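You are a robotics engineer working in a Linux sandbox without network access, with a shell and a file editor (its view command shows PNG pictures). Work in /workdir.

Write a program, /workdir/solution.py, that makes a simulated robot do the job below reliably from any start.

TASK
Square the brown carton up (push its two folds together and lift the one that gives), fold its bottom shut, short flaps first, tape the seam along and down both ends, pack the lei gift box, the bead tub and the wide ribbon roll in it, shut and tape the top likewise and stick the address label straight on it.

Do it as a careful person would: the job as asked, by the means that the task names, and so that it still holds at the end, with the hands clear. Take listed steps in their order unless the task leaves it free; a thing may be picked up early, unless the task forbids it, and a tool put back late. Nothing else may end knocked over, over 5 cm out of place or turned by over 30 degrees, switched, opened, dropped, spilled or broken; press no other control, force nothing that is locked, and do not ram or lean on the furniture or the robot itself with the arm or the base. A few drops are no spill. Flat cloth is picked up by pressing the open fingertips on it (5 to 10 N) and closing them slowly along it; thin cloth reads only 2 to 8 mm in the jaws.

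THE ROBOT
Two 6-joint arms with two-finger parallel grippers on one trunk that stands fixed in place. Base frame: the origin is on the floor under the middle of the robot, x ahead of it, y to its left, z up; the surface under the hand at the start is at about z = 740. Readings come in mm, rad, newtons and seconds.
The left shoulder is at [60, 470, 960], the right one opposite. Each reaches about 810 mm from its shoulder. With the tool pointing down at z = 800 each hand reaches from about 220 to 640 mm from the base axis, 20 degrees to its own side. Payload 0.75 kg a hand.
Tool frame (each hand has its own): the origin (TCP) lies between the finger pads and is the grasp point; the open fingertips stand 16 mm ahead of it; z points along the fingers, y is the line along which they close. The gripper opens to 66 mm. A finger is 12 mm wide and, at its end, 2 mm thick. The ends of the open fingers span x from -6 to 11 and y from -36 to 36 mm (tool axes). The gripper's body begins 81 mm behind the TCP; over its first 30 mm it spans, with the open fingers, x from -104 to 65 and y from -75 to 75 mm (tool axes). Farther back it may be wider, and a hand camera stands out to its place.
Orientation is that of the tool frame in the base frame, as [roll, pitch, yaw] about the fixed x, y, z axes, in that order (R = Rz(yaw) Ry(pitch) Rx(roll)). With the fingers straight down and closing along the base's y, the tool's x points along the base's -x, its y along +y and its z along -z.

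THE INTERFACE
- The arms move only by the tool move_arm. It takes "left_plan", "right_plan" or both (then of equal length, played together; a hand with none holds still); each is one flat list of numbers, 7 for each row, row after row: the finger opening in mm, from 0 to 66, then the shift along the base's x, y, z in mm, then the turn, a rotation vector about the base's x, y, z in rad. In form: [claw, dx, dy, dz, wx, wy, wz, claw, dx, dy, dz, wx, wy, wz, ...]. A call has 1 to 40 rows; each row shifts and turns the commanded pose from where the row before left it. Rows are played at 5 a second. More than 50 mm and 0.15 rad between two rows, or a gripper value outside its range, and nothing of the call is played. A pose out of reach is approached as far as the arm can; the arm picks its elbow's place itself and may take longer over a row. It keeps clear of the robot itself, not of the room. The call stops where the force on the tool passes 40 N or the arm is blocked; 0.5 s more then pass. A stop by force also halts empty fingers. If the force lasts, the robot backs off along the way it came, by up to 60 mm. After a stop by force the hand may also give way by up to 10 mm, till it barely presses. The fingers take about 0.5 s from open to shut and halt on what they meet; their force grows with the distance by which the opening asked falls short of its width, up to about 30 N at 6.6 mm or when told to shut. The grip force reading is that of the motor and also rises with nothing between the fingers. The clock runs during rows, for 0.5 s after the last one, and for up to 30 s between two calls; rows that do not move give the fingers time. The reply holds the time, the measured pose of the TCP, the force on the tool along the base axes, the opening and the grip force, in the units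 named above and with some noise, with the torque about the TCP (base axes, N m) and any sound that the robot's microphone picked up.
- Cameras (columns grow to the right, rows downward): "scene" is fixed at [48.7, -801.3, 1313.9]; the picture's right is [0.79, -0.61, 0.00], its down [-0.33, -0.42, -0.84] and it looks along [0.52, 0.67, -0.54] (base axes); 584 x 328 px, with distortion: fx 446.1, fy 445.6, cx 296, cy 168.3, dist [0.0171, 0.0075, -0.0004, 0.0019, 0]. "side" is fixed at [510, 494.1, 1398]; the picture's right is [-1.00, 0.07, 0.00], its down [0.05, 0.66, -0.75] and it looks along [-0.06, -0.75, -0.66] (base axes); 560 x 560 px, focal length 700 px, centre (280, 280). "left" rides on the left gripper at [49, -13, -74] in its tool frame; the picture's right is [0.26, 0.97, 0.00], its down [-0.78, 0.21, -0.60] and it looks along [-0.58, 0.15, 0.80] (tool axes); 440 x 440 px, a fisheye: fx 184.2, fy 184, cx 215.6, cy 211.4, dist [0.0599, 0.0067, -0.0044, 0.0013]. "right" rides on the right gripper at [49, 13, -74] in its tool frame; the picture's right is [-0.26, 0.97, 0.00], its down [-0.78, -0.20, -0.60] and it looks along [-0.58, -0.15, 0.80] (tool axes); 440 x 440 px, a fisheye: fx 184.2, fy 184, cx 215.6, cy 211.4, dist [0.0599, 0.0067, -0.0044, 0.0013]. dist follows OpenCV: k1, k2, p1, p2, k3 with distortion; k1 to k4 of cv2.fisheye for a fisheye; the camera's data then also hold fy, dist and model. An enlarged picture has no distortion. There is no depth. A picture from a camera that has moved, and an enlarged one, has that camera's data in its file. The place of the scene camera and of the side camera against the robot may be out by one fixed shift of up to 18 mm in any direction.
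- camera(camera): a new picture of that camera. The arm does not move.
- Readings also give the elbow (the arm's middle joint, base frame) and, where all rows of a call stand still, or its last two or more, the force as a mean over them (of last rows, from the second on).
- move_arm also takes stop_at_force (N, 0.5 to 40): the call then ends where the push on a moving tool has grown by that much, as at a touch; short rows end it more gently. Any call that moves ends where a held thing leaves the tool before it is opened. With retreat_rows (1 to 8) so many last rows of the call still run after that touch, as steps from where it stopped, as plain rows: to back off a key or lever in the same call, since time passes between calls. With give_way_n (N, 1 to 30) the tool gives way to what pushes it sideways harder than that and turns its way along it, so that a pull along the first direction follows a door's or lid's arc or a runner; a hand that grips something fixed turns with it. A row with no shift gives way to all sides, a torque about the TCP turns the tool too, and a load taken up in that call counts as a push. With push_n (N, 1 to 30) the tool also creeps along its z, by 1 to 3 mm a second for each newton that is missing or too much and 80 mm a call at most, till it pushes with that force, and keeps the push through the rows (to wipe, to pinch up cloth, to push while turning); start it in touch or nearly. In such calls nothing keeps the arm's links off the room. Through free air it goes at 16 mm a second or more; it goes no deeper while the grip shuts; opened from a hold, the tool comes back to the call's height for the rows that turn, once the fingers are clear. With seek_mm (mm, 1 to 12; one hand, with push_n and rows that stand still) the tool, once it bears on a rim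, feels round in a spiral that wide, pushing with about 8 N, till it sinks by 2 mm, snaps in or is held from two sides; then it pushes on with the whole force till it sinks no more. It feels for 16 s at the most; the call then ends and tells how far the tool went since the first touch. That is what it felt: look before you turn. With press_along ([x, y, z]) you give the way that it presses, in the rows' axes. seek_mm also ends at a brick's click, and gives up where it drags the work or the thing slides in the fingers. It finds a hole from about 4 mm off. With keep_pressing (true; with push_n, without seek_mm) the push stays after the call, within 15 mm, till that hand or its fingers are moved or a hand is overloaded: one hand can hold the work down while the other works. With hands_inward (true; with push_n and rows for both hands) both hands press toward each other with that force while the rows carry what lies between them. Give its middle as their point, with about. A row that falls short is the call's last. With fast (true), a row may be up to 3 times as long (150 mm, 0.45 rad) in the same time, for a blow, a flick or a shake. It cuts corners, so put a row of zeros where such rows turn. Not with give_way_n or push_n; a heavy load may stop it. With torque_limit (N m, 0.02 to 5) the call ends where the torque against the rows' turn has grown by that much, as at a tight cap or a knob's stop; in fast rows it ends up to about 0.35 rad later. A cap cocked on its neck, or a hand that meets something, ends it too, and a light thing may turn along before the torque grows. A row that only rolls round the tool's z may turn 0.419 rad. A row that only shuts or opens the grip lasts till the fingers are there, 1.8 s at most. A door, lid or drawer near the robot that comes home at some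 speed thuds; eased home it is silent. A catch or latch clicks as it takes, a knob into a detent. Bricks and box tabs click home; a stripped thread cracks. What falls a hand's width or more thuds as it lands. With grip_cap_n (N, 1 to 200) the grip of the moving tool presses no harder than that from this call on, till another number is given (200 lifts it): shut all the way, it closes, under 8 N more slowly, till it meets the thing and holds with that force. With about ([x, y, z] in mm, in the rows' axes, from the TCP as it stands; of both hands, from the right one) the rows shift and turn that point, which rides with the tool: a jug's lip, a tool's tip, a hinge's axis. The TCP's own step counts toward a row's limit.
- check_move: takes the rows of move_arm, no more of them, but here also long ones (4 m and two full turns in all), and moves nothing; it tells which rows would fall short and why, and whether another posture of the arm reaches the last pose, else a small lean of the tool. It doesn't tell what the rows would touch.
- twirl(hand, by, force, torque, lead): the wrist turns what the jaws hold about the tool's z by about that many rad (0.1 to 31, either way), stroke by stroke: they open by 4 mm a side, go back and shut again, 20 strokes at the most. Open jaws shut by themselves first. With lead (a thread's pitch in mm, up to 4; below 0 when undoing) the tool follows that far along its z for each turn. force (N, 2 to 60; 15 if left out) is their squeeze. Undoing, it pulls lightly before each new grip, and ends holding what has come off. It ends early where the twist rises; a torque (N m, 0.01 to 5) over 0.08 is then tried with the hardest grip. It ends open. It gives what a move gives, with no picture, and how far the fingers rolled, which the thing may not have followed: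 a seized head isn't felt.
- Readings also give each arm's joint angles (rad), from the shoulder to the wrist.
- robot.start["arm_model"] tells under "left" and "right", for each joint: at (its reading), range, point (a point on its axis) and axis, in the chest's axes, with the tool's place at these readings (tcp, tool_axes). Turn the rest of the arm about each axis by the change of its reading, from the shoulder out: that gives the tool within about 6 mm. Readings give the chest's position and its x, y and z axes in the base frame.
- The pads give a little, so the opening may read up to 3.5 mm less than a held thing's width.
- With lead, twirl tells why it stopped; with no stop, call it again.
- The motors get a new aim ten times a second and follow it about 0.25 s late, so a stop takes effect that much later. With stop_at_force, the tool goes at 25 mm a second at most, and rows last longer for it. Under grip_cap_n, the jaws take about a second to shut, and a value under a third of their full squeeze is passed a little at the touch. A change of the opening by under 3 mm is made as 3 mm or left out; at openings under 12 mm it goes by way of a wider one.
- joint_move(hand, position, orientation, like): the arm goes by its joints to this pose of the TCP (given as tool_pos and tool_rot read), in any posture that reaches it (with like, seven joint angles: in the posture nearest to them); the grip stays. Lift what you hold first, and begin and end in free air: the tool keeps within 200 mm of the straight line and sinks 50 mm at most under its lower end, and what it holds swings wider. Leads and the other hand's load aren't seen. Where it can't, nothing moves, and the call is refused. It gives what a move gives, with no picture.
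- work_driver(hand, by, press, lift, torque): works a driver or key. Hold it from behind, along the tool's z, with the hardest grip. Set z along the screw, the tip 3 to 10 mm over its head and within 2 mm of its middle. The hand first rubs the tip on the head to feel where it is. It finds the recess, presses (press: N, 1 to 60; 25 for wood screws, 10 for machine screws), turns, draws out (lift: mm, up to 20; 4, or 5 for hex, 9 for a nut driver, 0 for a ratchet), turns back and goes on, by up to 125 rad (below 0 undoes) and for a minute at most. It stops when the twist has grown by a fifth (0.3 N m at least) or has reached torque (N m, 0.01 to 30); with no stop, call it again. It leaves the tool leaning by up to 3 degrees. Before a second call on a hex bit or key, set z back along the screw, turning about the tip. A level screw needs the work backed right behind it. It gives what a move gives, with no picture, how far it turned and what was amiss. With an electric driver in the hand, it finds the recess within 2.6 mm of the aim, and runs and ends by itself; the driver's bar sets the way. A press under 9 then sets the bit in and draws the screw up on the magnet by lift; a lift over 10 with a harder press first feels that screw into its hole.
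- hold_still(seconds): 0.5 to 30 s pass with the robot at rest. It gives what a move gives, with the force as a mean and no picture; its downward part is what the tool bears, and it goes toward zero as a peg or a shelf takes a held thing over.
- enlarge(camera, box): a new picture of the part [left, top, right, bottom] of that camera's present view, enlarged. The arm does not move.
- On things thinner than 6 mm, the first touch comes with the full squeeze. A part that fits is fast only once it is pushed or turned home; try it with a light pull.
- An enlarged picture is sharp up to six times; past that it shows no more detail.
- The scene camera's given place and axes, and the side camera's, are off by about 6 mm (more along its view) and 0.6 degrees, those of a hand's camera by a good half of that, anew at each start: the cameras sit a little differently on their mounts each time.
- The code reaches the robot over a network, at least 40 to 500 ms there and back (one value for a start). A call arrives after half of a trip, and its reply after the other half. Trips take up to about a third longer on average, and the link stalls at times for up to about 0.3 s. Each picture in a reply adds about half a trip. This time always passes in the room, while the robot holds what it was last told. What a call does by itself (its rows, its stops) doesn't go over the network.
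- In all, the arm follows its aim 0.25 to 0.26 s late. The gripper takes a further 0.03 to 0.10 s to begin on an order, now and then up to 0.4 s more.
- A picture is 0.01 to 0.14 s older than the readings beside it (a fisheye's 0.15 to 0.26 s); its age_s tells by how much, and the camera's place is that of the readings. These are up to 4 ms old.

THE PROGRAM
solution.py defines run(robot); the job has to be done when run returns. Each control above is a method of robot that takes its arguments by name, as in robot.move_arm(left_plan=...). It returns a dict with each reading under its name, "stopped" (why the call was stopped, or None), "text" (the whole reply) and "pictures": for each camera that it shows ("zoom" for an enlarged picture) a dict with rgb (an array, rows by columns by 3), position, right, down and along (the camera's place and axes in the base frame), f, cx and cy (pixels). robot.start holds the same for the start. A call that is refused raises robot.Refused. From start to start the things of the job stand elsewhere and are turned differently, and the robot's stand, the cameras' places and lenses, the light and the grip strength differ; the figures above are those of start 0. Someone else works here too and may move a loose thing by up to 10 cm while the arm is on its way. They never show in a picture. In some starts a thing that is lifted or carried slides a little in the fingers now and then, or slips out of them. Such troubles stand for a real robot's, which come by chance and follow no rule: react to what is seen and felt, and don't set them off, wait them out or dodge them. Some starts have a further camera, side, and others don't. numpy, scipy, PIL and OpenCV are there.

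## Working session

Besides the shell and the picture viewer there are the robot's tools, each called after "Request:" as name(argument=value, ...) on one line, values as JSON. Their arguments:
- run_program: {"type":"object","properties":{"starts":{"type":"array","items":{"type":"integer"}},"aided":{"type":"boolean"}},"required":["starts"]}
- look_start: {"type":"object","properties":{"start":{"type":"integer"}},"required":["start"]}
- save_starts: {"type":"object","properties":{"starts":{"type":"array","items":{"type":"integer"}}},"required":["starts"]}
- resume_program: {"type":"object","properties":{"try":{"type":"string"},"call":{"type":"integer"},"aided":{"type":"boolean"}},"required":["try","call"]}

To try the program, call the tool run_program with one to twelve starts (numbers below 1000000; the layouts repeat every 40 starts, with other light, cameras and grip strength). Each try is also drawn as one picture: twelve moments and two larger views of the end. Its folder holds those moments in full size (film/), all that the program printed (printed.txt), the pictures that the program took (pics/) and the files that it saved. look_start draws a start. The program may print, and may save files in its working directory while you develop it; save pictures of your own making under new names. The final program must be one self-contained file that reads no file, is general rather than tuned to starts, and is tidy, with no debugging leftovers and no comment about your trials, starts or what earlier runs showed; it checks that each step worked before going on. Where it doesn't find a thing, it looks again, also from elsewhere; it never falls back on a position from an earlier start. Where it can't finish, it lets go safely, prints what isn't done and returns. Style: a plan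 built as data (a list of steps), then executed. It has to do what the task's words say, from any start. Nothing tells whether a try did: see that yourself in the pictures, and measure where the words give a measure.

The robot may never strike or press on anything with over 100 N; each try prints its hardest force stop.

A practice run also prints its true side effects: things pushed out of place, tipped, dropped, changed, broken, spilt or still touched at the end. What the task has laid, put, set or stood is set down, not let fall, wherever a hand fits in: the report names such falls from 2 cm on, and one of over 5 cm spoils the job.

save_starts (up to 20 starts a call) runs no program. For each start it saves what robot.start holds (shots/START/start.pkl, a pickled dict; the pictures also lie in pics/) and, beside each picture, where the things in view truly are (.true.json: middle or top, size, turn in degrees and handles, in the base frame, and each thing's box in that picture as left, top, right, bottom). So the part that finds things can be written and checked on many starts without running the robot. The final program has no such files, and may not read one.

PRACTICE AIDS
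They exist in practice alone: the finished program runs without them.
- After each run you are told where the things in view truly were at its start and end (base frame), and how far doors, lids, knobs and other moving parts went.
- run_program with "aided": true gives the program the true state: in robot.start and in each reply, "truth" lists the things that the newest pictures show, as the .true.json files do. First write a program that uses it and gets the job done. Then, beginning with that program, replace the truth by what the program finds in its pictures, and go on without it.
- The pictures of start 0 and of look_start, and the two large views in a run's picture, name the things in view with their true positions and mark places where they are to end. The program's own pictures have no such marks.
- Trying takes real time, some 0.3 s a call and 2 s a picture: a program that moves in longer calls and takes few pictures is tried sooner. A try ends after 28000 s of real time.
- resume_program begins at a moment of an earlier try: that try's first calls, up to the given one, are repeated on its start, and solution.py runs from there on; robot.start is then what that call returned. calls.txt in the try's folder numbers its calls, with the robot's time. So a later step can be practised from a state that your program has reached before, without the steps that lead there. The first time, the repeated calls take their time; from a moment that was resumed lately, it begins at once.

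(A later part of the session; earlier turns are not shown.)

```bash
cd /workdir && sed -n 1,420p src/f_job.py
```

```text
from e_eyes import *
from functools import partial

# ---------------------------------------------------------------- the job

TIP = vec(2, 0, 16)                       # the middle of the fingers' ends, in the tool frame
NAIL = vec(7, 0, 16)                      # their corner on the camera's side
END, SIDE, TOP = 113.2, 78.2, 52.5        # the shut carton's outer faces, from its middle
GRIPPING = 40                             # fingertips that lean farther than this slide on card
OVERBENT = 154                            # a flap keeps about three fifths of the angle it was bent to
WORK_SPOTS = grid(range(340, 461, 20), range(-240, -159, 20), range(-65, -39, 5))   # x, y, yaw for taping
WORK_COST = length((WORK_SPOTS.T - (400, -200, -55)) / (20, 20, 5))
SHORT_FLAP = {"left": 3, "right": 1}
# Where the goods go in the carton: all in its middle, where the short flaps pass them when they are creased.
PACKED = {"gift box": vec(0, 0, -29.5), "ribbon roll": vec(0, 31, 9.5), "bead tub": vec(0, -29, 12.5)}


# The roller's strokes: along the carton, up it, the handle's slant, and the push in these two directions.
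# It goes round the corners unpressed, since the soft arm would slip off them.
WALL_RUN, TOP_RUN, FREE = END + ROLLER_RADIUS, TOP + ROLLER_RADIUS, (0, 0)
TAPE_START = [
    [(WALL_RUN + 14, TOP - 40, -58, FREE)],
    [(WALL_RUN, TOP - 40, -58, FREE), (WALL_RUN, TOP - 40, -58, (-7, -1))],
    [(WALL_RUN, TOP - 8, -58, (-7, 0))],
    [(WALL_RUN + 2, TOP - 4, -58, FREE), (WALL_RUN + 1, TOP_RUN + 8, -50, (0, 1))],
    [(END - 22, TOP_RUN + 8, -30, (-1, 0))],
    [(END - 22, TOP_RUN, -20, (-1, -8))],
    [(60, TOP_RUN, -5, (-3, -9))],
    [(30, TOP_RUN, 0, (-3, -9))]]
TAPE_TOP = [
    [(-30, TOP_RUN, 5, (-4, -9))],
    [(-70, TOP_RUN, 10, (-4, -9))],
    [(-END + 10, TOP_RUN, 12, (-4, -8))],
    [(-END + 6, TOP_RUN + 6, 20, (-2, 1)), (-WALL_RUN - 8, TOP_RUN + 3, 64, (-2, 1))],
    [(-WALL_RUN - 8, TOP - 14, 74, (0, -1))]]
TAPE_END = [
    [(-WALL_RUN, TOP - 14, 74, (6, 0))],
    [(-WALL_RUN, TOP - 48, 66, (6, -3))],
    [(-WALL_RUN - 4, TOP - 48, 65, FREE), (-WALL_RUN - 75, TOP - 20, 55, FREE)]]
# Where the left hand may hold meanwhile: its opening, and its places across the carton.
TAPE_RUN = [(66, 0, TAPE_START), (0, (52, 58), TAPE_TOP), (0, (0, 15, 30), TAPE_END)]

# The label's pinched end on its way down: how far ahead, how high, and the fingers' opening.
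LABEL_WAY = [(21, 100, 0), (21, 72, 0), (17, 54, 0), (7, 30, 0), (0, 7, 0), (0, 7, 10), (-12, 8, 10), (-40, 14, 10),
             (-90, 60, 10)]


def touching(at, R, way, grip=0):
    """The tool pose whose foremost fingertip edge along a way lies on the surface through a point."""
    reach = np.abs(way @ R) @ vec(5, 2 + grip / 2, 0)
    return placed(TIP, at - np.multiply.outer(reach, way), R)


def moved(aim, shift, grip=None):
    """The same aim at another place, with no push."""
    return Aim(aim.pose.shifted(shift), aim.grip if grip is None else grip, carton=aim.carton, flip=aim.flip)


def each(paths, pick):
    return {hand: pick(path) for hand, path in paths.items()}


def corner(carton):
    """A lying carton's near left corner on the table, with x along its near edge and z up."""
    return carton.wall(0) @ Frame((-WALLS[0][0] / 2, -CARD / 2, WALLS[0][1] / 2 + FLAP), rot_x(-90))


def standing(carton, x, y, yaw, turn=0):
    """A carton set down elsewhere, turned about its length."""
    return carton.set_down(Frame((x, y, 0), rot_z(yaw - carton.pose.yaw) @ carton.pose.R @ rot_x(turn)))


class Job:
    def __init__(self, robot):
        self.arms = Arms(robot)
        self.room = Room(self.arms)
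        self.eyes = Eyes(self.arms, self.room)
        self.put_back = None   # sets down again what a hand has picked up

    @property
    def carton(self):
        return self.room.carton

    def on_table(self, at):
        """How far places lie inside the table's edge."""
        return self.eyes.poses["table"].inverse()(at)[..., 0]

    def keep_free(self, carton, gap=12, overhang=35):
        edges = np.concatenate([outlines(block)[2] for block in carton.blocks()])
        free = distances(np.c_[edges, np.full(len(edges), gap)], self.room.blocks(without=("table", "carton")))
        self.room.allow(min(free.min(), self.on_table(edges).min() + overhang), "carton")

    def approach(self, **aims):
        """Bring the hands up to the carton, and make sure that it is still there."""
        self.room.travel(**aims)
        self.arms.settle(*aims)
        self.eyes.see_carton(self.eyes.snap(*aims))

    def let_go(self, **aims):
        """Ease the hands' pushes where they are, so that they drag nothing, and draw them back."""
        here = {hand: Aim(self.arms[hand].pose, self.arms[hand].aim.grip) for hand in aims}
        self.arms.move(**{hand: [moved(here[hand], 4 * unit(aim.pose.p - here[hand].pose.p)), aim]
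                          for hand, aim in aims.items()}, speed=80)

    def park(self, *hands):
        sides = {hand: np.sign(SHOULDER[hand][1]) for hand in hands}
        self.room.travel(**each(sides, lambda side: Aim(Frame((370, side * 400 - 70, 1000), lean(-side * 20, 0)), 66)))

    def recover(self):
        """Take the hands off whatever they touch, and set down what they still hold."""
        self.arms.rest(0.5)
        for hand, arm in reversed(self.arms.arm.items()):
            if arm.width < arm.holds - 8:
                arm.empty()
                self.put_back = None
            here = Aim(arm.pose, 0 if arm.holds else max(arm.aim.grip, 30 * (arm.width > 1.2)))
            with suppress(Trouble):
                self.arms.move(**{hand: [here, here, moved(here, 30 * UP - here.pose.way(0, 0, 55))]}, speed=60)
        put_back, self.put_back = self.put_back, None
        if put_back:
            put_back()

    def survey(self):
        self.eyes.survey()
        self.gun_home = self.eyes.poses["gun"]

    # ------------------------------------------------------------ squaring the carton

    def drag_plan(self, goal):
        stages = [replace(self.carton, pose=self.carton.pose.toward(goal.pose, part)) for part in (0, 0.5, 1)]

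        def path(along, across, heading, tilt, roll):
            aims = [Aim(corner(carton) @ touching(points(along, across, 8), lean(heading, tilt, roll), -UP), 50, -9 * UP,
                        carton) for carton in stages]
            return [moved(aims[0], 50 * UP)] + aims + [moved(aims[-1], 50 * UP)]

        self.keep_free(stages[1], 0, 70)
        options = grid((25, 60), (50, 90, 130), range(-15, 76, 15), range(0, 31, 10), 0)
        left = self.room.choose("left", path, options, (options[0] - options[1] + 3 * options[3]) / 300, [], flips=[1])
        options = grid(205, 130, range(90, 181, 15), (0, 10, 20), 0)
        return {"left": left, "right": self.room.choose("right", path, options, options[3] / 100, left, flips=[1])}

    def drag(self, goal):
        """Press the flat carton with both hands and draw it over the table."""
        def drawing(path):
            pull = 3.5 * unit(path[-2].pose.p - path[1].pose.p + 1e-6)
            return [replace(aim, push=aim.push + pull) for aim in path[1:-1]]

        paths = self.drag_plan(goal)
        self.approach(**each(paths, lambda path: path[0]))
        self.arms.move(**each(paths, lambda path: [moved(path[1], 4 * UP), path[1]]), speed=40)
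        self.arms.move(**each(paths, drawing), speed=50, turn=15, wait=2)
        self.let_go(**each(paths, lambda path: path[-1]))
        self.room.carton = goal

    def pinning(self, carton, along, slant, across, up, push=(0, 0, 0)):
        """The left fingertips at the edge of the lowest flap, which stands out a little from the one on it."""
        frame, R = corner(carton), aimed(points(slant, 0.48, -1), (0, 1, 0))
        return Aim(frame @ placed(NAIL, points(along, across, up), R), 0, frame.way(push), carton)

    def lifting(self, carton, roll, angle, reach, up=0, push=(-2, 0, 0)):
        """The right hand's lower finger under the wall that rises."""
        frame, at = corner(carton), vec(217, 22, 4 + up) + rot_y(-angle) @ (reach, 0, -3)
        return Aim(frame @ placed(points(0, -np.sign(roll) * 25, TIP[2]), at, lean(180, 48, roll)), 50, frame.way(push))

    def squaring_plan(self, carton):
        """How the hands pin and hold the flat carton, how the left reaches into it, and how the right lifts it."""
        room, frame = self.room, corner(carton)

        def on_top(heading, tilt):
            return [Aim(frame @ touching(vec(200, 160, 11), lean(heading, tilt), -UP), 60, -10 * UP, carton)]

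        def inside(along, heading, roll):
            return [Aim(frame @ touching(points(along, across, up), lean(heading, 52, roll), -UP), 0, -14 * UP,
                        carton.opened(max(carton.angle, 16))) for across, up in ((-35, 42), (-5, 12), (12, 8), (12, 3))]

        def under(roll):
            return [self.lifting(carton, roll, *stage) for stage in ((0, 175), (45, 140), (90, 133), (130, 133))]

        options = grid((70, 55, 40), (0.25, 0.4, 0.55, 0.68))
        pin = room.choose("left", lambda *o: [self.pinning(carton, *o, across, 4) for across in (5, -18)], options,
                          options[1] - options[0] / 100, [], flips=[1])
        pinning = partial(self.pinning, carton, *room.chosen)
        hold, = room.choose("right", on_top, grid((150, 180), (0, 15)), 0, pin, flips=[1])
        options = grid((110, 95, 80), range(32, 93, 10), (20, 40, 60, 80))
        way_in = room.choose("left", inside, options, abs(options.T - (110, 72, 60)).sum(1) / 100, [], flips=[1])
        room.choose("right", under, grid((90, -90)), (0, 0.3), [], ("carton",), [1])
        return pinning, hold, way_in, partial(self.lifting, carton, *room.chosen)

    def place_flat(self):
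        """Draw the carton to where both hands have room to square it and to pick it up."""
        def plan(x, y, yaw, moving):
            carton = standing(self.carton, x, y, yaw)
            self.room.allow(self.on_table(corner(carton)([(40, -18, 0), (70, -18, 0), (385, 22, 0)])).min() - 12, "carton")
            self.keep_free(carton, 9)
            self.keep_free(carton.opened(130), 9)
            self.squaring_plan(carton)
            square = carton.opened(90)
            self.carry_plan(square, *square.pose.p[:2], yaw, rough=True)
            if moving:
                self.drag_plan(carton)

        for attempt in range(4):
            self.eyes.find_carton()
            here = vec(*self.carton.pose.p[:2], self.carton.pose.yaw, 0)
            spots = np.c_[here, grid(range(365, 521, 15), range(-420, -119, 20), range(-120, -69, 6), 1)]
            *spot, moving = self.room.best_spot(plan, spots, length((spots.T - here) / (60, 60, 12, 9))
                                                + spots[3] * (2 + 3 * attempt))
            if not moving:
                return
            self.drag(standing(self.carton, *spot))
        raise Trouble("the flat carton does not slide")

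    def prise(self):
        """Pin the carton's lower layer, and lift its right fold till the creases give."""
        arms, carton = self.arms, self.carton
        pin, hold, _, lift = self.squaring_plan(carton)
        nail = lambda: corner(carton).inverse()(arms["left"].pose(NAIL))
        self.approach(left=pin(-18, 55), right=moved(hold, 55 * UP))
        arms.move(left=pin(-18, 12), right=moved(hold, 9 * UP), speed=80)
        arms.move(left=pin(-18, 0, -3 * UP), right=hold, speed=20)
        table, rise = nail()[2], 5
        level = arms["right"].pose.p[2] - hold.pose.p[2] - 2
        for _ in range(5):
            arms.move(left=pin(-18, table + rise), speed=20)
            arms.settle("left", within=1)
            arms.move(left=pin(5, table + rise, (0, 1.5, 0)), speed=15)
            arms.move(left=pin(nail()[1], table, (0, 1.5, -4)), speed=15)
            _, across, up = nail()
            note("pin", table, level, rise, across, up - table)
            if 1.2 < up - table < 5 and across < 9:
                break
            rise += 2 if up - table <= 1.2 else -2
            arms.move(left=pin(across - 5, up + 4), speed=20)
        else:
            raise Trouble("the fingertips find no hold on the carton's lower layer")
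        arms.move(left=Aim(push=corner(carton).way(0, 1, -12)), right=moved(hold, 60 * UP))
        self.room.travel(right=lift(0, 172, 50, 0 * UP))
        arms.move(right=lift(0, 172, level + 9, 0 * UP), speed=60)
        arms.move(right=[lift(0, reach, level, (-1.5, 0, -2)) for reach in (170, 139)], speed=15)
        arms.move(right=[lift(angle, 138, level) for angle in range(5, 56, 5)], speed=30, wait=15)
        note("see")
        arms.move(right=[lift(angle, 140, level, 0 * UP) for angle in range(50, 9, -10)], speed=60)
        self.let_go(left=pin(-30, 50), right=lift(10, 185, 25, 0 * UP))
        self.room.carton = carton.opened(16)

    def overbend(self):
        """Hold the lower wall down from inside, and push the folds so far past square that they spring back to it."""
        arms, carton = self.arms, self.carton
        (_, _, left, lift), first = self.squaring_plan(carton), max(carton.angle - 9, 2)
        self.approach(left=moved(left[0], 0), right=lift(first, 185, 15, 0 * UP))
        arms.move(left=[moved(aim, 0) for aim in left[1:3]], right=lift(first, 175, 0, 0 * UP), speed=50)
        arms.move(left=left[-1], speed=20)
        arms.move(right=[lift(angle, 133) for angle in np.linspace(first, 130, 16)], speed=55)
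        note("see")
        arms.rest(12)
        arms.move(right=[lift(angle, 133, 0, 0 * UP) for angle in range(120, 49, -10)] + [lift(50, 185, 0, 0 * UP)],
                  speed=70)
        self.let_go(left=moved(left[0], 0))
        self.room.carton = carton.opened(85)

    def square(self):
        self.eyes.find_carton()
        if self.carton.angle < 9:
            self.place_flat()
            self.prise()
            self.eyes.find_carton()
        if 9 <= self.carton.angle < 70:
            self.overbend()
            self.eyes.find_carton()
        if self.carton.angle < 70:
            raise Trouble("the carton has not opened")

    # ------------------------------------------------------------ turning the carton

    def carry_plan(self, start, x, y, yaw, rough=False):
        grip, goal, stages = 56, vec(x, y, start.pose.yaw + wrap(yaw - start.pose.yaw), 90), [start]
        for stage in np.linspace((*start.pose.p[:2], start.pose.yaw, 0), goal, 3 if rough else 9):
            carton = standing(replace(start, angle=90), *stage)
            stages.append(replace(carton, pose=carton.pose.shifted(22 * UP)))
        stages.append(carton)
        for carton in stages[:1:-1]:
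            self.keep_free(carton, *(12, 35) if carton is stages[-1] else (5, 99))

        def path(hand, across, along, roll, tip):
            def on(carton, off=0, force=0):
                inward = carton.pose.way(1 if hand == "left" else -1, 0, 0)
                at = carton.wall(SHORT_FLAP[hand])(0, -CARD / 2, 0) + carton.pose.way(0, across, along) - off * inward
                R = aimed(inward, carton.pose.R[:, 2]) @ rot_z(roll) @ rot_y(tip)
                return Aim(touching(at, R, inward), grip, force * inward, carton)
            return [on(start, 28)] + [on(carton, 0, 9) for carton in stages] + [on(stages[-1], 28)]

        options = grid((-40, -20, 0, 20, 40), range(-20, 21, 10), range(0, 360, 30), (-9, 0, 9))
        across, along, roll, tip = options
        spread = np.abs([np.sin(np.radians(roll)), np.cos(np.radians(roll))]) * grip / 2
        fits = (abs(across) + spread[0] < 64) & (abs(along) + spread[1] <= 29)
        if abs(start.angle - 90) > 9:
            fits &= spread[0] < 1
        paths, cost = {}, abs(across) / 400 + abs(along) / 100 + abs(tip) / 120
        for hand in HANDS:
            paths[hand] = self.room.choose(hand, partial(path, hand), options[:, fits], cost[fits], [])
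            fits &= (across == self.room.chosen[0]) & (along == self.room.chosen[1])
        return paths

    def carry(self, spots, cost, then):
        """Clamp the carton's ends, give it a quarter turn, and set it down where then(carton) finds room."""
        def plan(*spot):
            then(standing(replace(self.carton, angle=90), *spot, 90))
            self.carry_plan(self.carton, *spot, rough=True)

        paths = self.carry_plan(self.carton, *self.room.best_spot(plan, spots, cost))
        self.approach(**each(paths, lambda path: path[0]))
        self.arms.move(**each(paths, lambda path: [moved(path[1], 0), path[1]]), speed=30, wait=1)
        self.arms.move(**each(paths, lambda path: path[2:-2]), speed=80, turn=30)
        note("see")
        self.arms.move(**each(paths, lambda path: [path[-2], moved(path[-2], 0), path[-1]]), speed=35)
        carton = paths["left"][-1].carton
        self.room.carton = carton.renamed() if carton.pose.R[2, 2] < -0.5 else carton

    def stand_on_end(self):
        self.eyes.find_carton()
        if self.carton.pose.R[2, 2] < 0.5:
            self.carry(WORK_SPOTS, WORK_COST, lambda carton: self.taping_plan(carton.renamed()))

    def turn_over(self):
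        spots = grid(range(340, 501, 20), range(-350, -99, 25), range(-110, -49, 10))
        for _ in range(2):
            self.eyes.find_carton()
            cost = length((spots.T - (*self.carton.pose.p[:2], self.carton.pose.yaw)) / (50, 50, 15))
            if self.carton.pose.R[2, 2] < 0.5:
                self.carry(spots, cost, lambda carton: None)
            elif self.carton.upper == SHUT:
                self.carry(spots, cost, lambda on_side: self.carry_plan(on_side, *on_side.pose.p[:2], on_side.pose.yaw, True))

    # ------------------------------------------------------------ folding the flaps

    def folded(self, flaps, angle):
        return replace(self.carton, upper=tuple(angle if i in flaps else a for i, a in enumerate(self.carton.upper)))

    def on_flap(self, i, stages, grip, place, heading, last_heading, tilt, last_tilt, roll):
        """Aims on a flap's outer face, or with forces below zero on its inner one.

        Each stage gives the flap's angle, the distance from its crease, the force and the gap.
        """
        aims, side = [], np.sign(sum(stage[2] for stage in stages))
        for angle, reach, force, gap in stages:
            flap, part = self.carton.flap(i, angle), np.clip(abs(angle) / 60 - 0.5, 0, 1)
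            R = lean(bearing(side * self.carton.wall(i).R[:, 1]) + heading + part * (last_heading - heading),
                     tilt + part * (last_tilt - tilt), roll)
            at = flap(0, -side * (CARD / 2 + gap), reach) + self.carton.pose.way(place, 0, 0)
            aims.append(Aim(touching(at, R, side * flap.R[:, 1], grip), grip, force * flap.R[:, 1],
                            self.folded([i], angle)))
        return aims

    def push_short_flaps(self):
        """Both hands push the short flaps in together; their level pads keep the limp tube square."""
        stages = [(0, 52, 0, 20), (0, 52, 0, 0)] + [(a, 52, min(4, a / 8), 0) for a in np.linspace(14, 82, 6)]
        options = grid(0, 0, 0, (92, 86), (80, 72, 64), (0, 180))
        paths = {hand: self.room.choose(hand, lambda *o: self.on_flap(i, stages, 56, *o), options, options[3] / 300,
                                        beside=[]) for hand, i in SHORT_FLAP.items()}
        self.approach(**each(paths, lambda path: path[0]))
        self.arms.move(**each(paths, lambda path: path[1:]), speed=45, wait=15)
        self.arms.move(**each(paths, lambda path: [moved(aim, 0) for aim in path[:0:-1]]), speed=80)
        self.room.carton = self.folded((1, 3), 48)

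    def crease_short_flaps(self):
        """Each hand straddles an end wall and pinches its flap far enough down that it springs back to level."""
        def path(i, tilt, roll):
            R, aims = lean(bearing(self.carton.wall(i).R[:, 1]), tilt, roll), []
            for angle, grip, force in ((self.carton.upper[i] - 25, 66, 0), (55, 66, 0), (80, 66, 3), (105, 66, 5),
                                       (128, 56, 5), (OVERBENT, 25, 3)):
                at = self.carton.flap(i, angle)(0, -CARD / 2, 43)
                aims.append(Aim(placed(points(TIP[0], np.sign(roll) * grip / 2, TIP[2]), at, R), grip, -force * UP,
                                self.folded([i], angle + 6)))
            return aims

        options = grid((24, 27, 30), (-90, 90))
        paths = {hand: self.room.choose(hand, lambda *o: path(i, *o), options, beside=[])
                 for hand, i in SHORT_FLAP.items()}
        self.approach(**each(paths, lambda path: path[0]))
        self.arms.move(**each(paths, lambda path: path[1:]), speed=35, wait=30)
        note("see")
        self.arms.move(**each(paths, lambda path: [moved(aim, 0) for aim in path[-2::-1]]), speed=50)
        self.room.carton = self.folded((1, 3), 92)

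    def fold_short_flaps(self):
        self.eyes.find_carton()
        self.push_short_flaps()
        self.eyes.find_carton()
        self.crease_short_flaps()

    def bend(self, hand, i, angles, aims):
        """Take a flap through its angles; the soft arm is led only a little ahead of where its tip has got to."""
        crease, way, reached, boost = self.carton.flap(i, 0).inverse(), np.sign(angles[-1] - angles[0]), angles[0], 1
        for _ in range(12):
            ahead = np.abs(angles - reached - 26 * way).argmin()
            self.arms.move(**{hand: replace(aims[ahead], push=boost * aims[ahead].push)}, speed=50, wait=1)
            _, y, z = crease(self.arms[hand].pose(TIP))
            before, reached = reached, bearing(vec(z, y)) + 5 * way
            note("bend", reached, np.hypot(y, z))
            if way * (angles[-1] - reached) < 10:
                return
            boost = min(boost + 0.3, 2.2) if way * (reached - before) < 6 else 1
        raise Trouble("a flap does not give")

    def pinching(self, carton, i, x, tilt, roll):
        """The aim that has the open fingers round a long flap."""
        return Aim(carton.flap(i) @ placed(TIP, points(x, 0, 32), lean(180, tilt, roll)), 40, carton=carton)

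    def slide(self):
        """Draw the carton over the table by its near flap, to where it can be packed and taped."""
        def plan(*spot):
            carton = standing(self.carton, *spot)
            self.keep_free(carton)
            self.taping_plan(carton)

        def path(*option):
            first, last = (self.pinching(carton, 0, *option) for carton in (self.carton, goal))
            return [moved(first, 70 * UP), first, last, moved(last, 70 * UP)]
```

```bash
cd /workdir && sed -n 420,808p src/f_job.py; cat src/g_plan.py
```

```text
        self.eyes.find_carton()
        goal = standing(self.carton, *self.room.best_spot(plan, WORK_SPOTS, WORK_COST))
        self.park("left")
        over, first, last, away = self.room.choose("right", path, grid(0, (10, 15, 20, 25), (0, 180)))
        self.approach(right=over)
        self.arms.move(right=first, speed=70)
        self.arms.squeeze("right", 15)
        self.arms.move(right=[moved(first, 3 * UP, 0), moved(last, 3 * UP, 0)], speed=60, turn=25)
        self.arms.settle("right", within=3)
        self.arms.move(right=[moved(last, 0, 0), last, last, last, away])
        self.room.carton = goal

    def open_far_flap(self):
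        """Bend the far flap out, so that a hand fits into the carton."""
        room, arms = self.room, self.arms

        def path(*option):
            aim = self.pinching(self.carton, 0, *option)
            return [moved(aim, 70 * UP), aim]

        self.eyes.find_carton()
        options = grid(-10, (15, 20, 25), (0, 180))
        over, pinch = room.choose("right", path, options, beside=[])
        angles = np.linspace(0, -88, 12)
        stages = [(0, 100, 0, 14), (0, 60, 0, 14)] + [(a, 60, -6, 0) for a in angles]
        options = grid((-50, -35, -20), range(-90, -14, 15), range(-90, -14, 15), (20, 30, 40, 50), (20, 30, GRIPPING),
                       range(0, 360, 30))
        left = room.choose("left", lambda *o: self.on_flap(2, stages, 0, *o), options,
                           abs(options[1] - options[2]) / 200 - options[0] / 200, [pinch])
        self.approach(left=left[0], right=over)
        arms.move(left=left[1], right=pinch, speed=70)
        arms.squeeze("right", 15)
        arms.move(left=moved(left[2], 0), right=replace(pinch, grip=0, push=self.carton.pose.way(0, -2, -5)), speed=45)
        self.bend("left", 2, angles, left[2:])
        arms.move(left=left[-1], wait=25)
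        note("see")
        arms.move(left=moved(left[-1], 0), right=moved(pinch, 0, 0))
        self.let_go(left=moved(left[-1], self.carton.pose.way(-10, -25, 95)))
        arms.move(right=[pinch, pinch, pinch, over])
        room.carton = self.folded([2], -52)

    def raise_far_flap(self):
        """Pinch the far flap to turn it up again; a push from beneath would tip the carton."""
        def path(*option):
            aims = [self.pinching(self.folded([2], a), 2, *option) for a in np.linspace(self.carton.upper[2], 30, 6)]
            first, last = (moved(aim, aim.carton.flap(2).way(20, 0, 64)) for aim in (aims[0], aims[-2]))
            return [first] + aims + [last]

        self.eyes.find_carton()
        self.park("right")
        aims = self.room.choose("left", path, grid((30, 50), range(20, 51, 5), (0, 180)))
        self.approach(left=aims[0])
        self.arms.move(left=aims[1], speed=70)
        self.arms.squeeze("left")
        note("see")
        self.arms.move(left=[replace(aim, grip=0, push=-3 * UP) for aim in aims[1:-1]], speed=50, turn=25, wait=10)
        note("see")
        self.arms.move(left=[moved(aims[-3], 0, 0)] + [aims[-3]] * 4 + [aims[-1]], speed=80)
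        self.room.carton = aims[-1].carton

    def fold_long_flaps(self):
        """The right hand backs the carton while the left shuts the far flap, then the left holds it down."""
        self.eyes.find_carton()
        room, arms, nearer = self.room, self.arms, -self.carton.pose.R[:, 1]
        options = grid(-45, 0, 0, range(30, 80, 10), 0, 0)
        backing = room.choose("right", lambda *o: self.on_flap(0, [(0, -6, 0, 18), (0, -6, 1, 0)], 60, *o),
                              options, options[3] / 50, beside=[])
        angles = np.linspace(self.carton.upper[2], 90, 12)
        far = [(angles[0], 50, 0, 18)] + [(a, 50 + max(0, 6 - abs(a - 40) / 7), 5.5, 0) for a in angles]
        far += [(90, 50, 18, 0)]
        options = grid(-45, range(0, 76, 15), (45, 60, 75), range(30, 61, 10), (30, 35, GRIPPING), range(0, 360, 20))
        left = room.choose("left", lambda *o: self.on_flap(2, far, 0, *o), options, (options[1] + options[4]) / 300,
                           backing[1:])
        self.approach(left=left[0], right=backing[0])
        arms.move(left=moved(left[1], 0), right=backing[1], speed=45)
        self.bend("left", 2, angles, left[1:])
        arms.move(left=left[-2:], right=moved(backing[1], 0), speed=45)
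        room.carton = self.folded([2], 90)
        note("see")
        near = [(0, 20, 0, 12), (0, 66, 0, 12), (0, 66, 1, 0)] + [(a, 66 - a / 5, 3.5, 0) for a in range(15, 91, 15)]
        options = grid((-40, -20, 0, 20), 0, 0, range(20, 80, 10), range(0, 70, 10), 0)
        right = room.choose("right", lambda *o: self.on_flap(0, near, 60, *o), options, options[0] / 200,
                            flips=[backing[0].flip])
        arms.move(right=backing[0], speed=45)
        arms.move(right=right, left=[replace(left[-1], push=left[-1].push - aim.push * (1, 1, 0)) for aim in right],
                  speed=45)
        arms.rest(5)
        note("see")
        self.let_go(left=moved(left[-1], self.carton.pose.way(-20, 5, 55)),
                    right=moved(right[-1], 15 * nearer + 60 * UP))
        room.carton = self.folded((0, 2), 52)

    # ------------------------------------------------------------ packing

    def holding(self, item, at, heading, tilt, offset, roll):
        """Aims over and round an item that stands at a place, with its length along a heading."""
        grasp = placed(vec(2, 0, 6), points(offset, 0, item.size[2] / 2 - 12), lean(0, tilt, roll))
        aim = Aim(Frame(at, rot_z(heading)) @ grasp, 66)
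        return [moved(aim, 60 * UP), aim]

    def plan_transfer(self, hand, name, item, goal, tilts, offsets):
        """The heading, tilt, offset and roll with which a hand can take an item and set it at a goal."""
        def path(heading, *hold):
            return self.holding(item, item.pose.p, heading, *hold) + self.holding(item, goal.p, goal.yaw, *hold)

        options = grid(item.pose.yaw + np.arange(0, 360, 15 if item.round else 180), tilts, offsets, (0, 180))
        self.room.choose(hand, path, options, abs(options[1]) / 200 + abs(options[2]) / 100, beside=[],
                         without=(name,), flips=[1])
        return self.room.chosen

    def transfer(self, hand, name, goal, plan, height):
        """Take an item and let it down from a height to a goal."""
        room, arms, arm, (heading, *hold) = self.room, self.arms, self.arms[hand], plan

        def set_down(pose, height):
            place = self.holding(item, pose.p, pose.yaw, *hold)[1]
            room.travel(**{hand: moved(place, height * UP, 0)})
            arms.settle(hand)
            arms.move(**{hand: moved(place, 12 * UP, 0)}, speed=80)
            arms.settle(hand)
            arms.move(**{hand: moved(place, 0, 0)}, speed=30)
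            note("see")
            if arm.width < arm.holds - 8 or length(arm.pose.p - place.pose.p) > 12:
                raise Trouble(f"the {name} has not come to its place")
            arm.empty()
            self.put_back = None
            self.eyes.put(name, pose)
            arms.move(**{hand: [place] * 4 + [moved(place, height * UP)]})

        item = room.things[name][0]
        room.travel(**{hand: self.holding(item, item.pose.p, heading, *hold)[0]})
        item = replace(item, pose=self.eyes.confirm(name, hand))
        heading += 0 if item.round else wrap(item.pose.yaw - heading, 180)
        over, grasp = self.holding(item, item.pose.p, heading, *hold)
        arms.move(**{hand: moved(grasp, 30 * UP)}, speed=80)
        arms.settle(hand)
        arms.move(**{hand: grasp}, speed=50)
        if abs(arms.squeeze(hand, 8) - item.size[1]) > 6:
            arms.move(**{hand: [grasp] * 4 + [over]})
            raise Trouble(f"the {name} is not in the fingers")
        in_hand, reach = grasp.pose.inverse() @ item.pose, (item.size[0] - item.size[1]) / 2
        arm.cargo, arm.holds = np.array([(*in_hand(x, 0, 0), 28) for x in (-reach, 0, reach)]), item.size[1]
        self.put_back = partial(set_down, Frame(item.pose.p, rot_z(heading)), 60)
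        del room.things[name]
        arms.move(**{hand: moved(over, 0, 0)}, speed=80)
        set_down(goal, height)

    def in_carton(self, name):
        return self.carton.pose @ Frame(PACKED[name], rot_z(90))

    def plan_packing(self, name, item):
        return self.plan_transfer("right", name, item, self.in_carton(name), range(-24, 17, 4),
                                  0 if item.round else (0, 10, 20))

    def ferry(self, name):
        """Where the right hand cannot take an item, the left sets it down where both reach."""
        item = self.room.things[name][0]
        try:
            return self.plan_packing(name, item)
        except Trouble:
            pass
        x, y, yaw = grid(range(300, 461, 20), range(-80, 101, 20), -60 if item.round else range(-180, -29, 15))
        spots = Frame(points(x, y, TABLE_Z + item.size[2] / 2), rot_z(yaw))
        reach = (item.size[0] - item.size[1]) / 2
        balls = np.stack([np.c_[spots(along, 0, 0), np.full(len(x), 30)] for along in (-reach, 0, reach)])
        free = np.minimum(distances(balls, self.room.blocks(without=(name, "table"))),
                          self.on_table(balls[..., :3]) - 30).min(0)
        far = np.max([length(spots.p - shoulder) for shoulder in SHOULDER.values()], 0)
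        merit = np.minimum(free, 60) - far - abs(yaw + 90) / 3
        for i in [i for i in np.argsort(-merit) if free[i] > 14][:40]:
            spot = Frame(spots.p[i], spots.R[i])
            try:
                self.plan_packing(name, replace(item, pose=spot))
                plan = self.plan_transfer("left", name, item, spot, range(0, 31, 10), 0)
            except Trouble:
                continue
            self.park("right")
            return self.transfer("left", name, spot, plan, 60)
        raise Trouble(f"there is no free place to pass the {name} on")

    def pack(self, name):
        if name not in self.room.things:
            self.eyes.seek(name, HANDS[self.eyes.poses[name].p[1] < 0])
        self.ferry(name)
        self.eyes.find_carton()
        plan = self.plan_packing(name, self.room.things[name][0])
        self.park("left")
        self.transfer("right", name, self.in_carton(name), plan, 172 - PACKED[name][2])
        del self.room.things[name]

    # ------------------------------------------------------------ taping

    def grip_gun(self, roll, force, *later):
        """Shut the right hand on the gun's handle; gives the tool's pose in the gun's axes."""
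        def path(guns, turn):
            grasps = [Aim(gun @ Frame(GUN_GRIP, lean(turn, 0, roll)), 60) for gun in guns]
            return [moved(grasps[0], 65 * UP)] + grasps

        def plan(gun):
            turns = grid(range(-16, 17))
            return self.room.choose("right", partial(path, (gun, *later)), turns, abs(turns[0]) / 5, None, ("gun",), [1])

        if "gun" not in self.room.things:
            self.eyes.seek("gun", "right")
        self.room.travel(right=plan(self.eyes.poses["gun"])[0])
        grasp = plan(self.eyes.confirm("gun", "right"))[1]
        self.arms.move(right=moved(grasp, 40 * UP), speed=60)
        self.arms.settle("right")
        self.arms.move(right=grasp, speed=60)
        if abs(self.arms.squeeze("right", force) - HANDLE_WIDTH) > 6:
            raise Trouble("the gun's handle is not in the fingers")
        return self.eyes.poses["gun"].inverse() @ grasp.pose

    def release_gun(self, gun):
        here = Aim(self.arms["right"].aim.pose, 60)
        self.eyes.put("gun", gun)
        self.arms.move(right=[here] * 4 + [moved(here, 70 * UP)])

    def shift_gun(self, goal):
        """Slide the gun over the table."""
        self.park("left")
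        for _ in range(3):
            start = self.eyes.poses["gun"]
            if length(start.p - goal.p) < 12 and abs(wrap(start.yaw - goal.yaw)) < 10:
                return
            hold = self.grip_gun(0, 200, goal)
            self.arms.move(right=[Aim((gun @ hold).shifted(3 * UP), 0) for gun in (self.eyes.poses["gun"], goal)], speed=60)
            self.arms.settle("right", within=3)
            self.release_gun(goal)
            self.eyes.confirm("gun", "right")
        raise Trouble("the gun does not slide")

    def clear_gun(self):
        """Slide the gun to the right as far as there is room, so that a hand fits beside the carton."""
        home = self.gun_home
        for y in range(-680, int(home.p[1]) - 25, 20):
            goal = Frame((max(home.p[0], 420), y, home.p[2]))
            balls = np.c_[goal(GUN_BALLS[:, :3]), GUN_BALLS[:, 3]]
            if distances(balls, self.room.blocks(without=("gun", "table"))).min() > 30:
                return self.shift_gun(goal)

    def restore_gun(self):
        """Slide the gun back to its place, or as near to that as the carton lets it."""
        for aside in range(0, 36, 5):
            goal = self.gun_home.shifted((0, -aside, 0))
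            if distances(np.c_[goal(GUN_BALLS[:, :3]), GUN_BALLS[:, 3]], self.carton.blocks()).min() > 5:
                break
        self.shift_gun(goal)

    def take_gun(self):
        """Lift the gun with a light grip, so that it swivels nose down till its handle rests on the hand."""
        self.grip_gun(180, 12)
        grasp = moved(self.arms["right"].aim, 0, 0)
        self.put_back = partial(self.lay_gun_down, self.eyes.poses["gun"], grasp)
        del self.room.things["gun"]
        self.hold_gun(GUN_HELD)
        self.arms.move(right=moved(grasp, 190 * UP), speed=70, wait=2)
        self.arms.squeeze("right")
        self.hold_gun(self.eyes.gun_in_hand(GUN_HELD))

    def hold_gun(self, in_hand):
        right, self.gun_in_hand = self.arms["right"], in_hand
        right.contact, right.load, right.load_at = in_hand(ROLLER), GUN_WEIGHT, in_hand(GUN_ROLL)
        right.cargo, right.holds = np.column_stack([in_hand(GUN_BALLS[:, :3]), GUN_BALLS[:, 3]]), HANDLE_WIDTH

    def lay_gun_down(self, gun, grasp):
        """Let the gun down nose first, so that it swivels back to level in the fingers."""
        self.room.travel(right=moved(grasp, 190 * UP))
        self.arms.move(right=moved(grasp, 30 * UP), speed=70)
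        self.arms["right"].empty()
        self.put_back = None
        self.arms.move(right=grasp, speed=30)
        self.release_gun(gun)

    def rolling(self, box, in_hand, x, z, slant, push=(0, 0)):
        """The aim that has the roller over the seam, with the handle slanting the way that it goes."""
        R = box.R @ rot_y(-slant) @ np.array([[0, 1, 0], [0, 0, -1], [-1, 0, 0]])
        return Aim(placed(ROLLER, box(x, 0, z), R) @ in_hand.inverse(), 0, box.way(push[0], -np.hypot(*push) / 6, push[1]))

    def stroke(self, legs):
        return [self.rolling(self.carton.pose @ Frame(self.lead), self.gun_in_hand, *leg) for leg in legs]

    def taping_plan(self, carton):
        aims = [self.rolling(carton.pose, GUN_HELD, *legs[-1]) for legs in TAPE_START + TAPE_TOP + TAPE_END]
        self.room.choose("right", lambda _: aims, grid(0), 0, [], ("carton", "gun"), [1])

    def roll(self, strokes, hold):
        """Follow strokes of the roller. What it misses along a push tells where the carton is;
        what it misses where it is free to go is made up for by aiming beyond."""
        right = self.arms["right"]
        for stroke in strokes:
            x, z, _, push = stroke[-1]
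            pressed = np.abs((push[0], 0, push[1])) > 4
            free = ~pressed * vec(1, not pressed.any(), 1)
            for legs in [stroke] + [stroke[-1:]] * 3:
                aims = self.stroke(legs)
                self.arms.move(right=aims, left=[replace(hold, push=hold.push - aim.push * (0.6, 0.6, 0)) for aim in aims],
                               speed=55, turn=28, wait=1)
                self.hold_gun(self.eyes.gun_in_hand(self.gun_in_hand))
                box = self.carton.pose
                miss = vec(x, 0, z) - box.inverse()(right.pose(right.contact))
                note("roll", stroke[-1], miss)
                if length(miss * pressed) > 16:
                    raise Trouble("the roller is not on the carton")
                self.lead = self.lead + 0.5 * miss * free
                self.room.carton = replace(self.carton, pose=box.shifted(-box.way(miss * pressed * (1, 0, 0.5))))
                if length(miss * free) < 7 + 4 * pressed.any():
                    break

    def press_top(self, grip, places, strokes):
        """Left-hand aims over and on the carton's top, as near its middle as the gun's strokes allow."""
        box, beside = self.carton.pose, self.stroke(sum(strokes, []))

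        def path(x, y, heading, tilt, roll):
            aim = Aim(touching(box(x, y, TOP), lean(box.yaw + heading, tilt, roll), -UP), grip, -18 * UP,
                      replace(self.carton, upper=SHUT))
            return [moved(aim, 65 * UP if grip else 25 * UP)] + [aim] * len(beside)

        options = grid(range(-85, -24, 10), places, range(-20, 21, 10) if grip else range(-75, 1, 15),
                       range(20, GRIPPING + 1, 10), range(0, 360, 180 if grip else 20))
        x, y, heading = options[:3]
        cost = abs(heading) * grip / 6600 + (y - x) / 100
        return self.room.choose("left", path, options, cost, [beside[0]] + beside)[:2]

    def tape(self):
        """Run tape up one end, along the seam and down the other, while the left hand holds the carton."""
        self.eyes.find_carton()
        self.take_gun()
        self.lead = np.zeros(3)
        self.room.travel(right=self.stroke([(WALL_RUN + 40, TOP - 34, -58)])[0])
        for grip, places, strokes in TAPE_RUN:
            over, on = self.press_top(grip, places, strokes)
            self.approach(left=over)
            self.arms.move(left=[replace(on, push=on.push * grip / 200), on], speed=50)
            self.room.carton = on.carton
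            self.roll(strokes, on)
            note("see")
            self.let_go(left=over)
        self.park("left")
        self.put_back()

    # ------------------------------------------------------------ labelling

    def pinching_label(self, label, turn, roll, grip=0):
        return Aim(label @ placed(TIP, vec(14 - LABEL[0] / 2, 0, 0), lean(turn, 64, roll)), grip)

    def stick_label(self):
        """Draw the label off its backing by the end that stands out, lay it on free end first, and press it on."""
        arms, room = self.arms, self.room

        def taking(label, *hold):
            pinch = self.pinching_label(label, *hold, 26)
            return [moved(pinch, label.way(-60, 0, 70), 66), moved(pinch, label.way(-45, 0, 8)), pinch,
                    moved(pinch, label.way(-120, 0, 50), 0), moved(pinch, label.way(-120, 0, 140), 0)]

        def laying(*hold):
            return [self.pinching_label(goal @ Frame((x, 0, z)), *hold, grip) for x, z, grip in LABEL_WAY]

        def dab(x, y, tilt, roll):
            aim = Aim(touching(goal(x, y, 0), goal.R @ lean(180, tilt, roll), -UP), 44, -6 * UP)
            return [moved(aim, 15 * UP), moved(aim, 0), aim, aim, aim, moved(aim, 15 * UP)]

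        self.eyes.find_carton()
        self.park("right")
        goal, label, options = self.carton.pose @ Frame((0, 33, TOP)), self.eyes.poses["label"], grid(range(-30, 31, 5), (90, -90))
        over = room.choose("left", lambda *o: taking(label, *o) + laying(*o), options, abs(options[0]) / 5, None, ("label",))[0]
        hold = room.chosen
        room.travel(left=over)
        _, before, pinch, *away = taking(self.eyes.confirm("label", "left"), *hold)
        arms.move(left=before, speed=80)
        arms.settle("left")
        arms.move(left=pinch, speed=40)
        arms.settle("left")
        arms.squeeze("left")
        arms.move(left=away, speed=40)
        note("see")
        way = laying(*hold)
        room.travel(left=replace(way[0], flip=over.flip))
        arms.move(left=way[1])
        arms.settle("left")
        arms.move(left=way[2:5], speed=30, wait=1)
        note("see")
        first = room.choose("right", lambda *o: dab(0, 0, *o) + dab(45, 0, *o), grid((10, 20, 30), (0, 180)))
        rest = [aim for x in (20, -22, -46) for aim in dab(x, 0, *room.chosen)]
        room.travel(right=moved(first[0], 20 * UP))
        arms.move(right=first[:-1], speed=50)
        arms.move(left=way[5:6] * 5 + way[6:], speed=30)
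        arms.move(right=first[-1:] + rest + [moved(rest[-1], 60 * UP)], speed=50)
from f_job import *

# ---------------------------------------------------------------- the plan

TRIES = 4
PLAN = [
    ("find the things", Job.survey),
    ("make room beside the carton", Job.clear_gun),
    ("square the carton up", Job.square),
    ("stand it bottom up", Job.stand_on_end),
    ("fold the bottom's short flaps", Job.fold_short_flaps),
    ("fold the bottom's long flaps", Job.fold_long_flaps),
    ("tape the bottom", Job.tape),
    ("turn the carton over", Job.turn_over),
    ("draw it into reach", Job.slide),
    ("bend the far flap out of the way", Job.open_far_flap),
    ("pack the lei gift box", Job.pack, "gift box"),
    ("pack the ribbon roll", Job.pack, "ribbon roll"),
    ("pack the bead tub", Job.pack, "bead tub"),
    ("fold the top's short flaps", Job.fold_short_flaps),
    ("turn the far flap up again", Job.raise_far_flap),
    ("fold the top's long flaps", Job.fold_long_flaps),
    ("tape the top", Job.tape),
    ("stick the label on", Job.stick_label),
    ("put the tape gun back", Job.restore_gun),
    ("take the hands away", Job.park, *HANDS),
]


def attempt(job, name, action, *arguments):
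    """Try a step till its checks pass; after a failure the hands let go and it begins with a new look."""
    failures = (Trouble, job.arms.robot.Refused)
    for _ in range(TRIES):
        try:
            action(job, *arguments)
            return True
        except failures as trouble:
            note("trouble", trouble)
            print(f"{name}: {trouble}")
            with suppress(*failures):
                job.recover()
    with suppress(*failures):
        job.park(*HANDS)
    return False


def run(robot):
    job = Job(robot)
    for number, step in enumerate(PLAN):
        if not attempt(job, *step):
            print("Not done: " + "; ".join(name for name, *_ in PLAN[number:]))
            return
```

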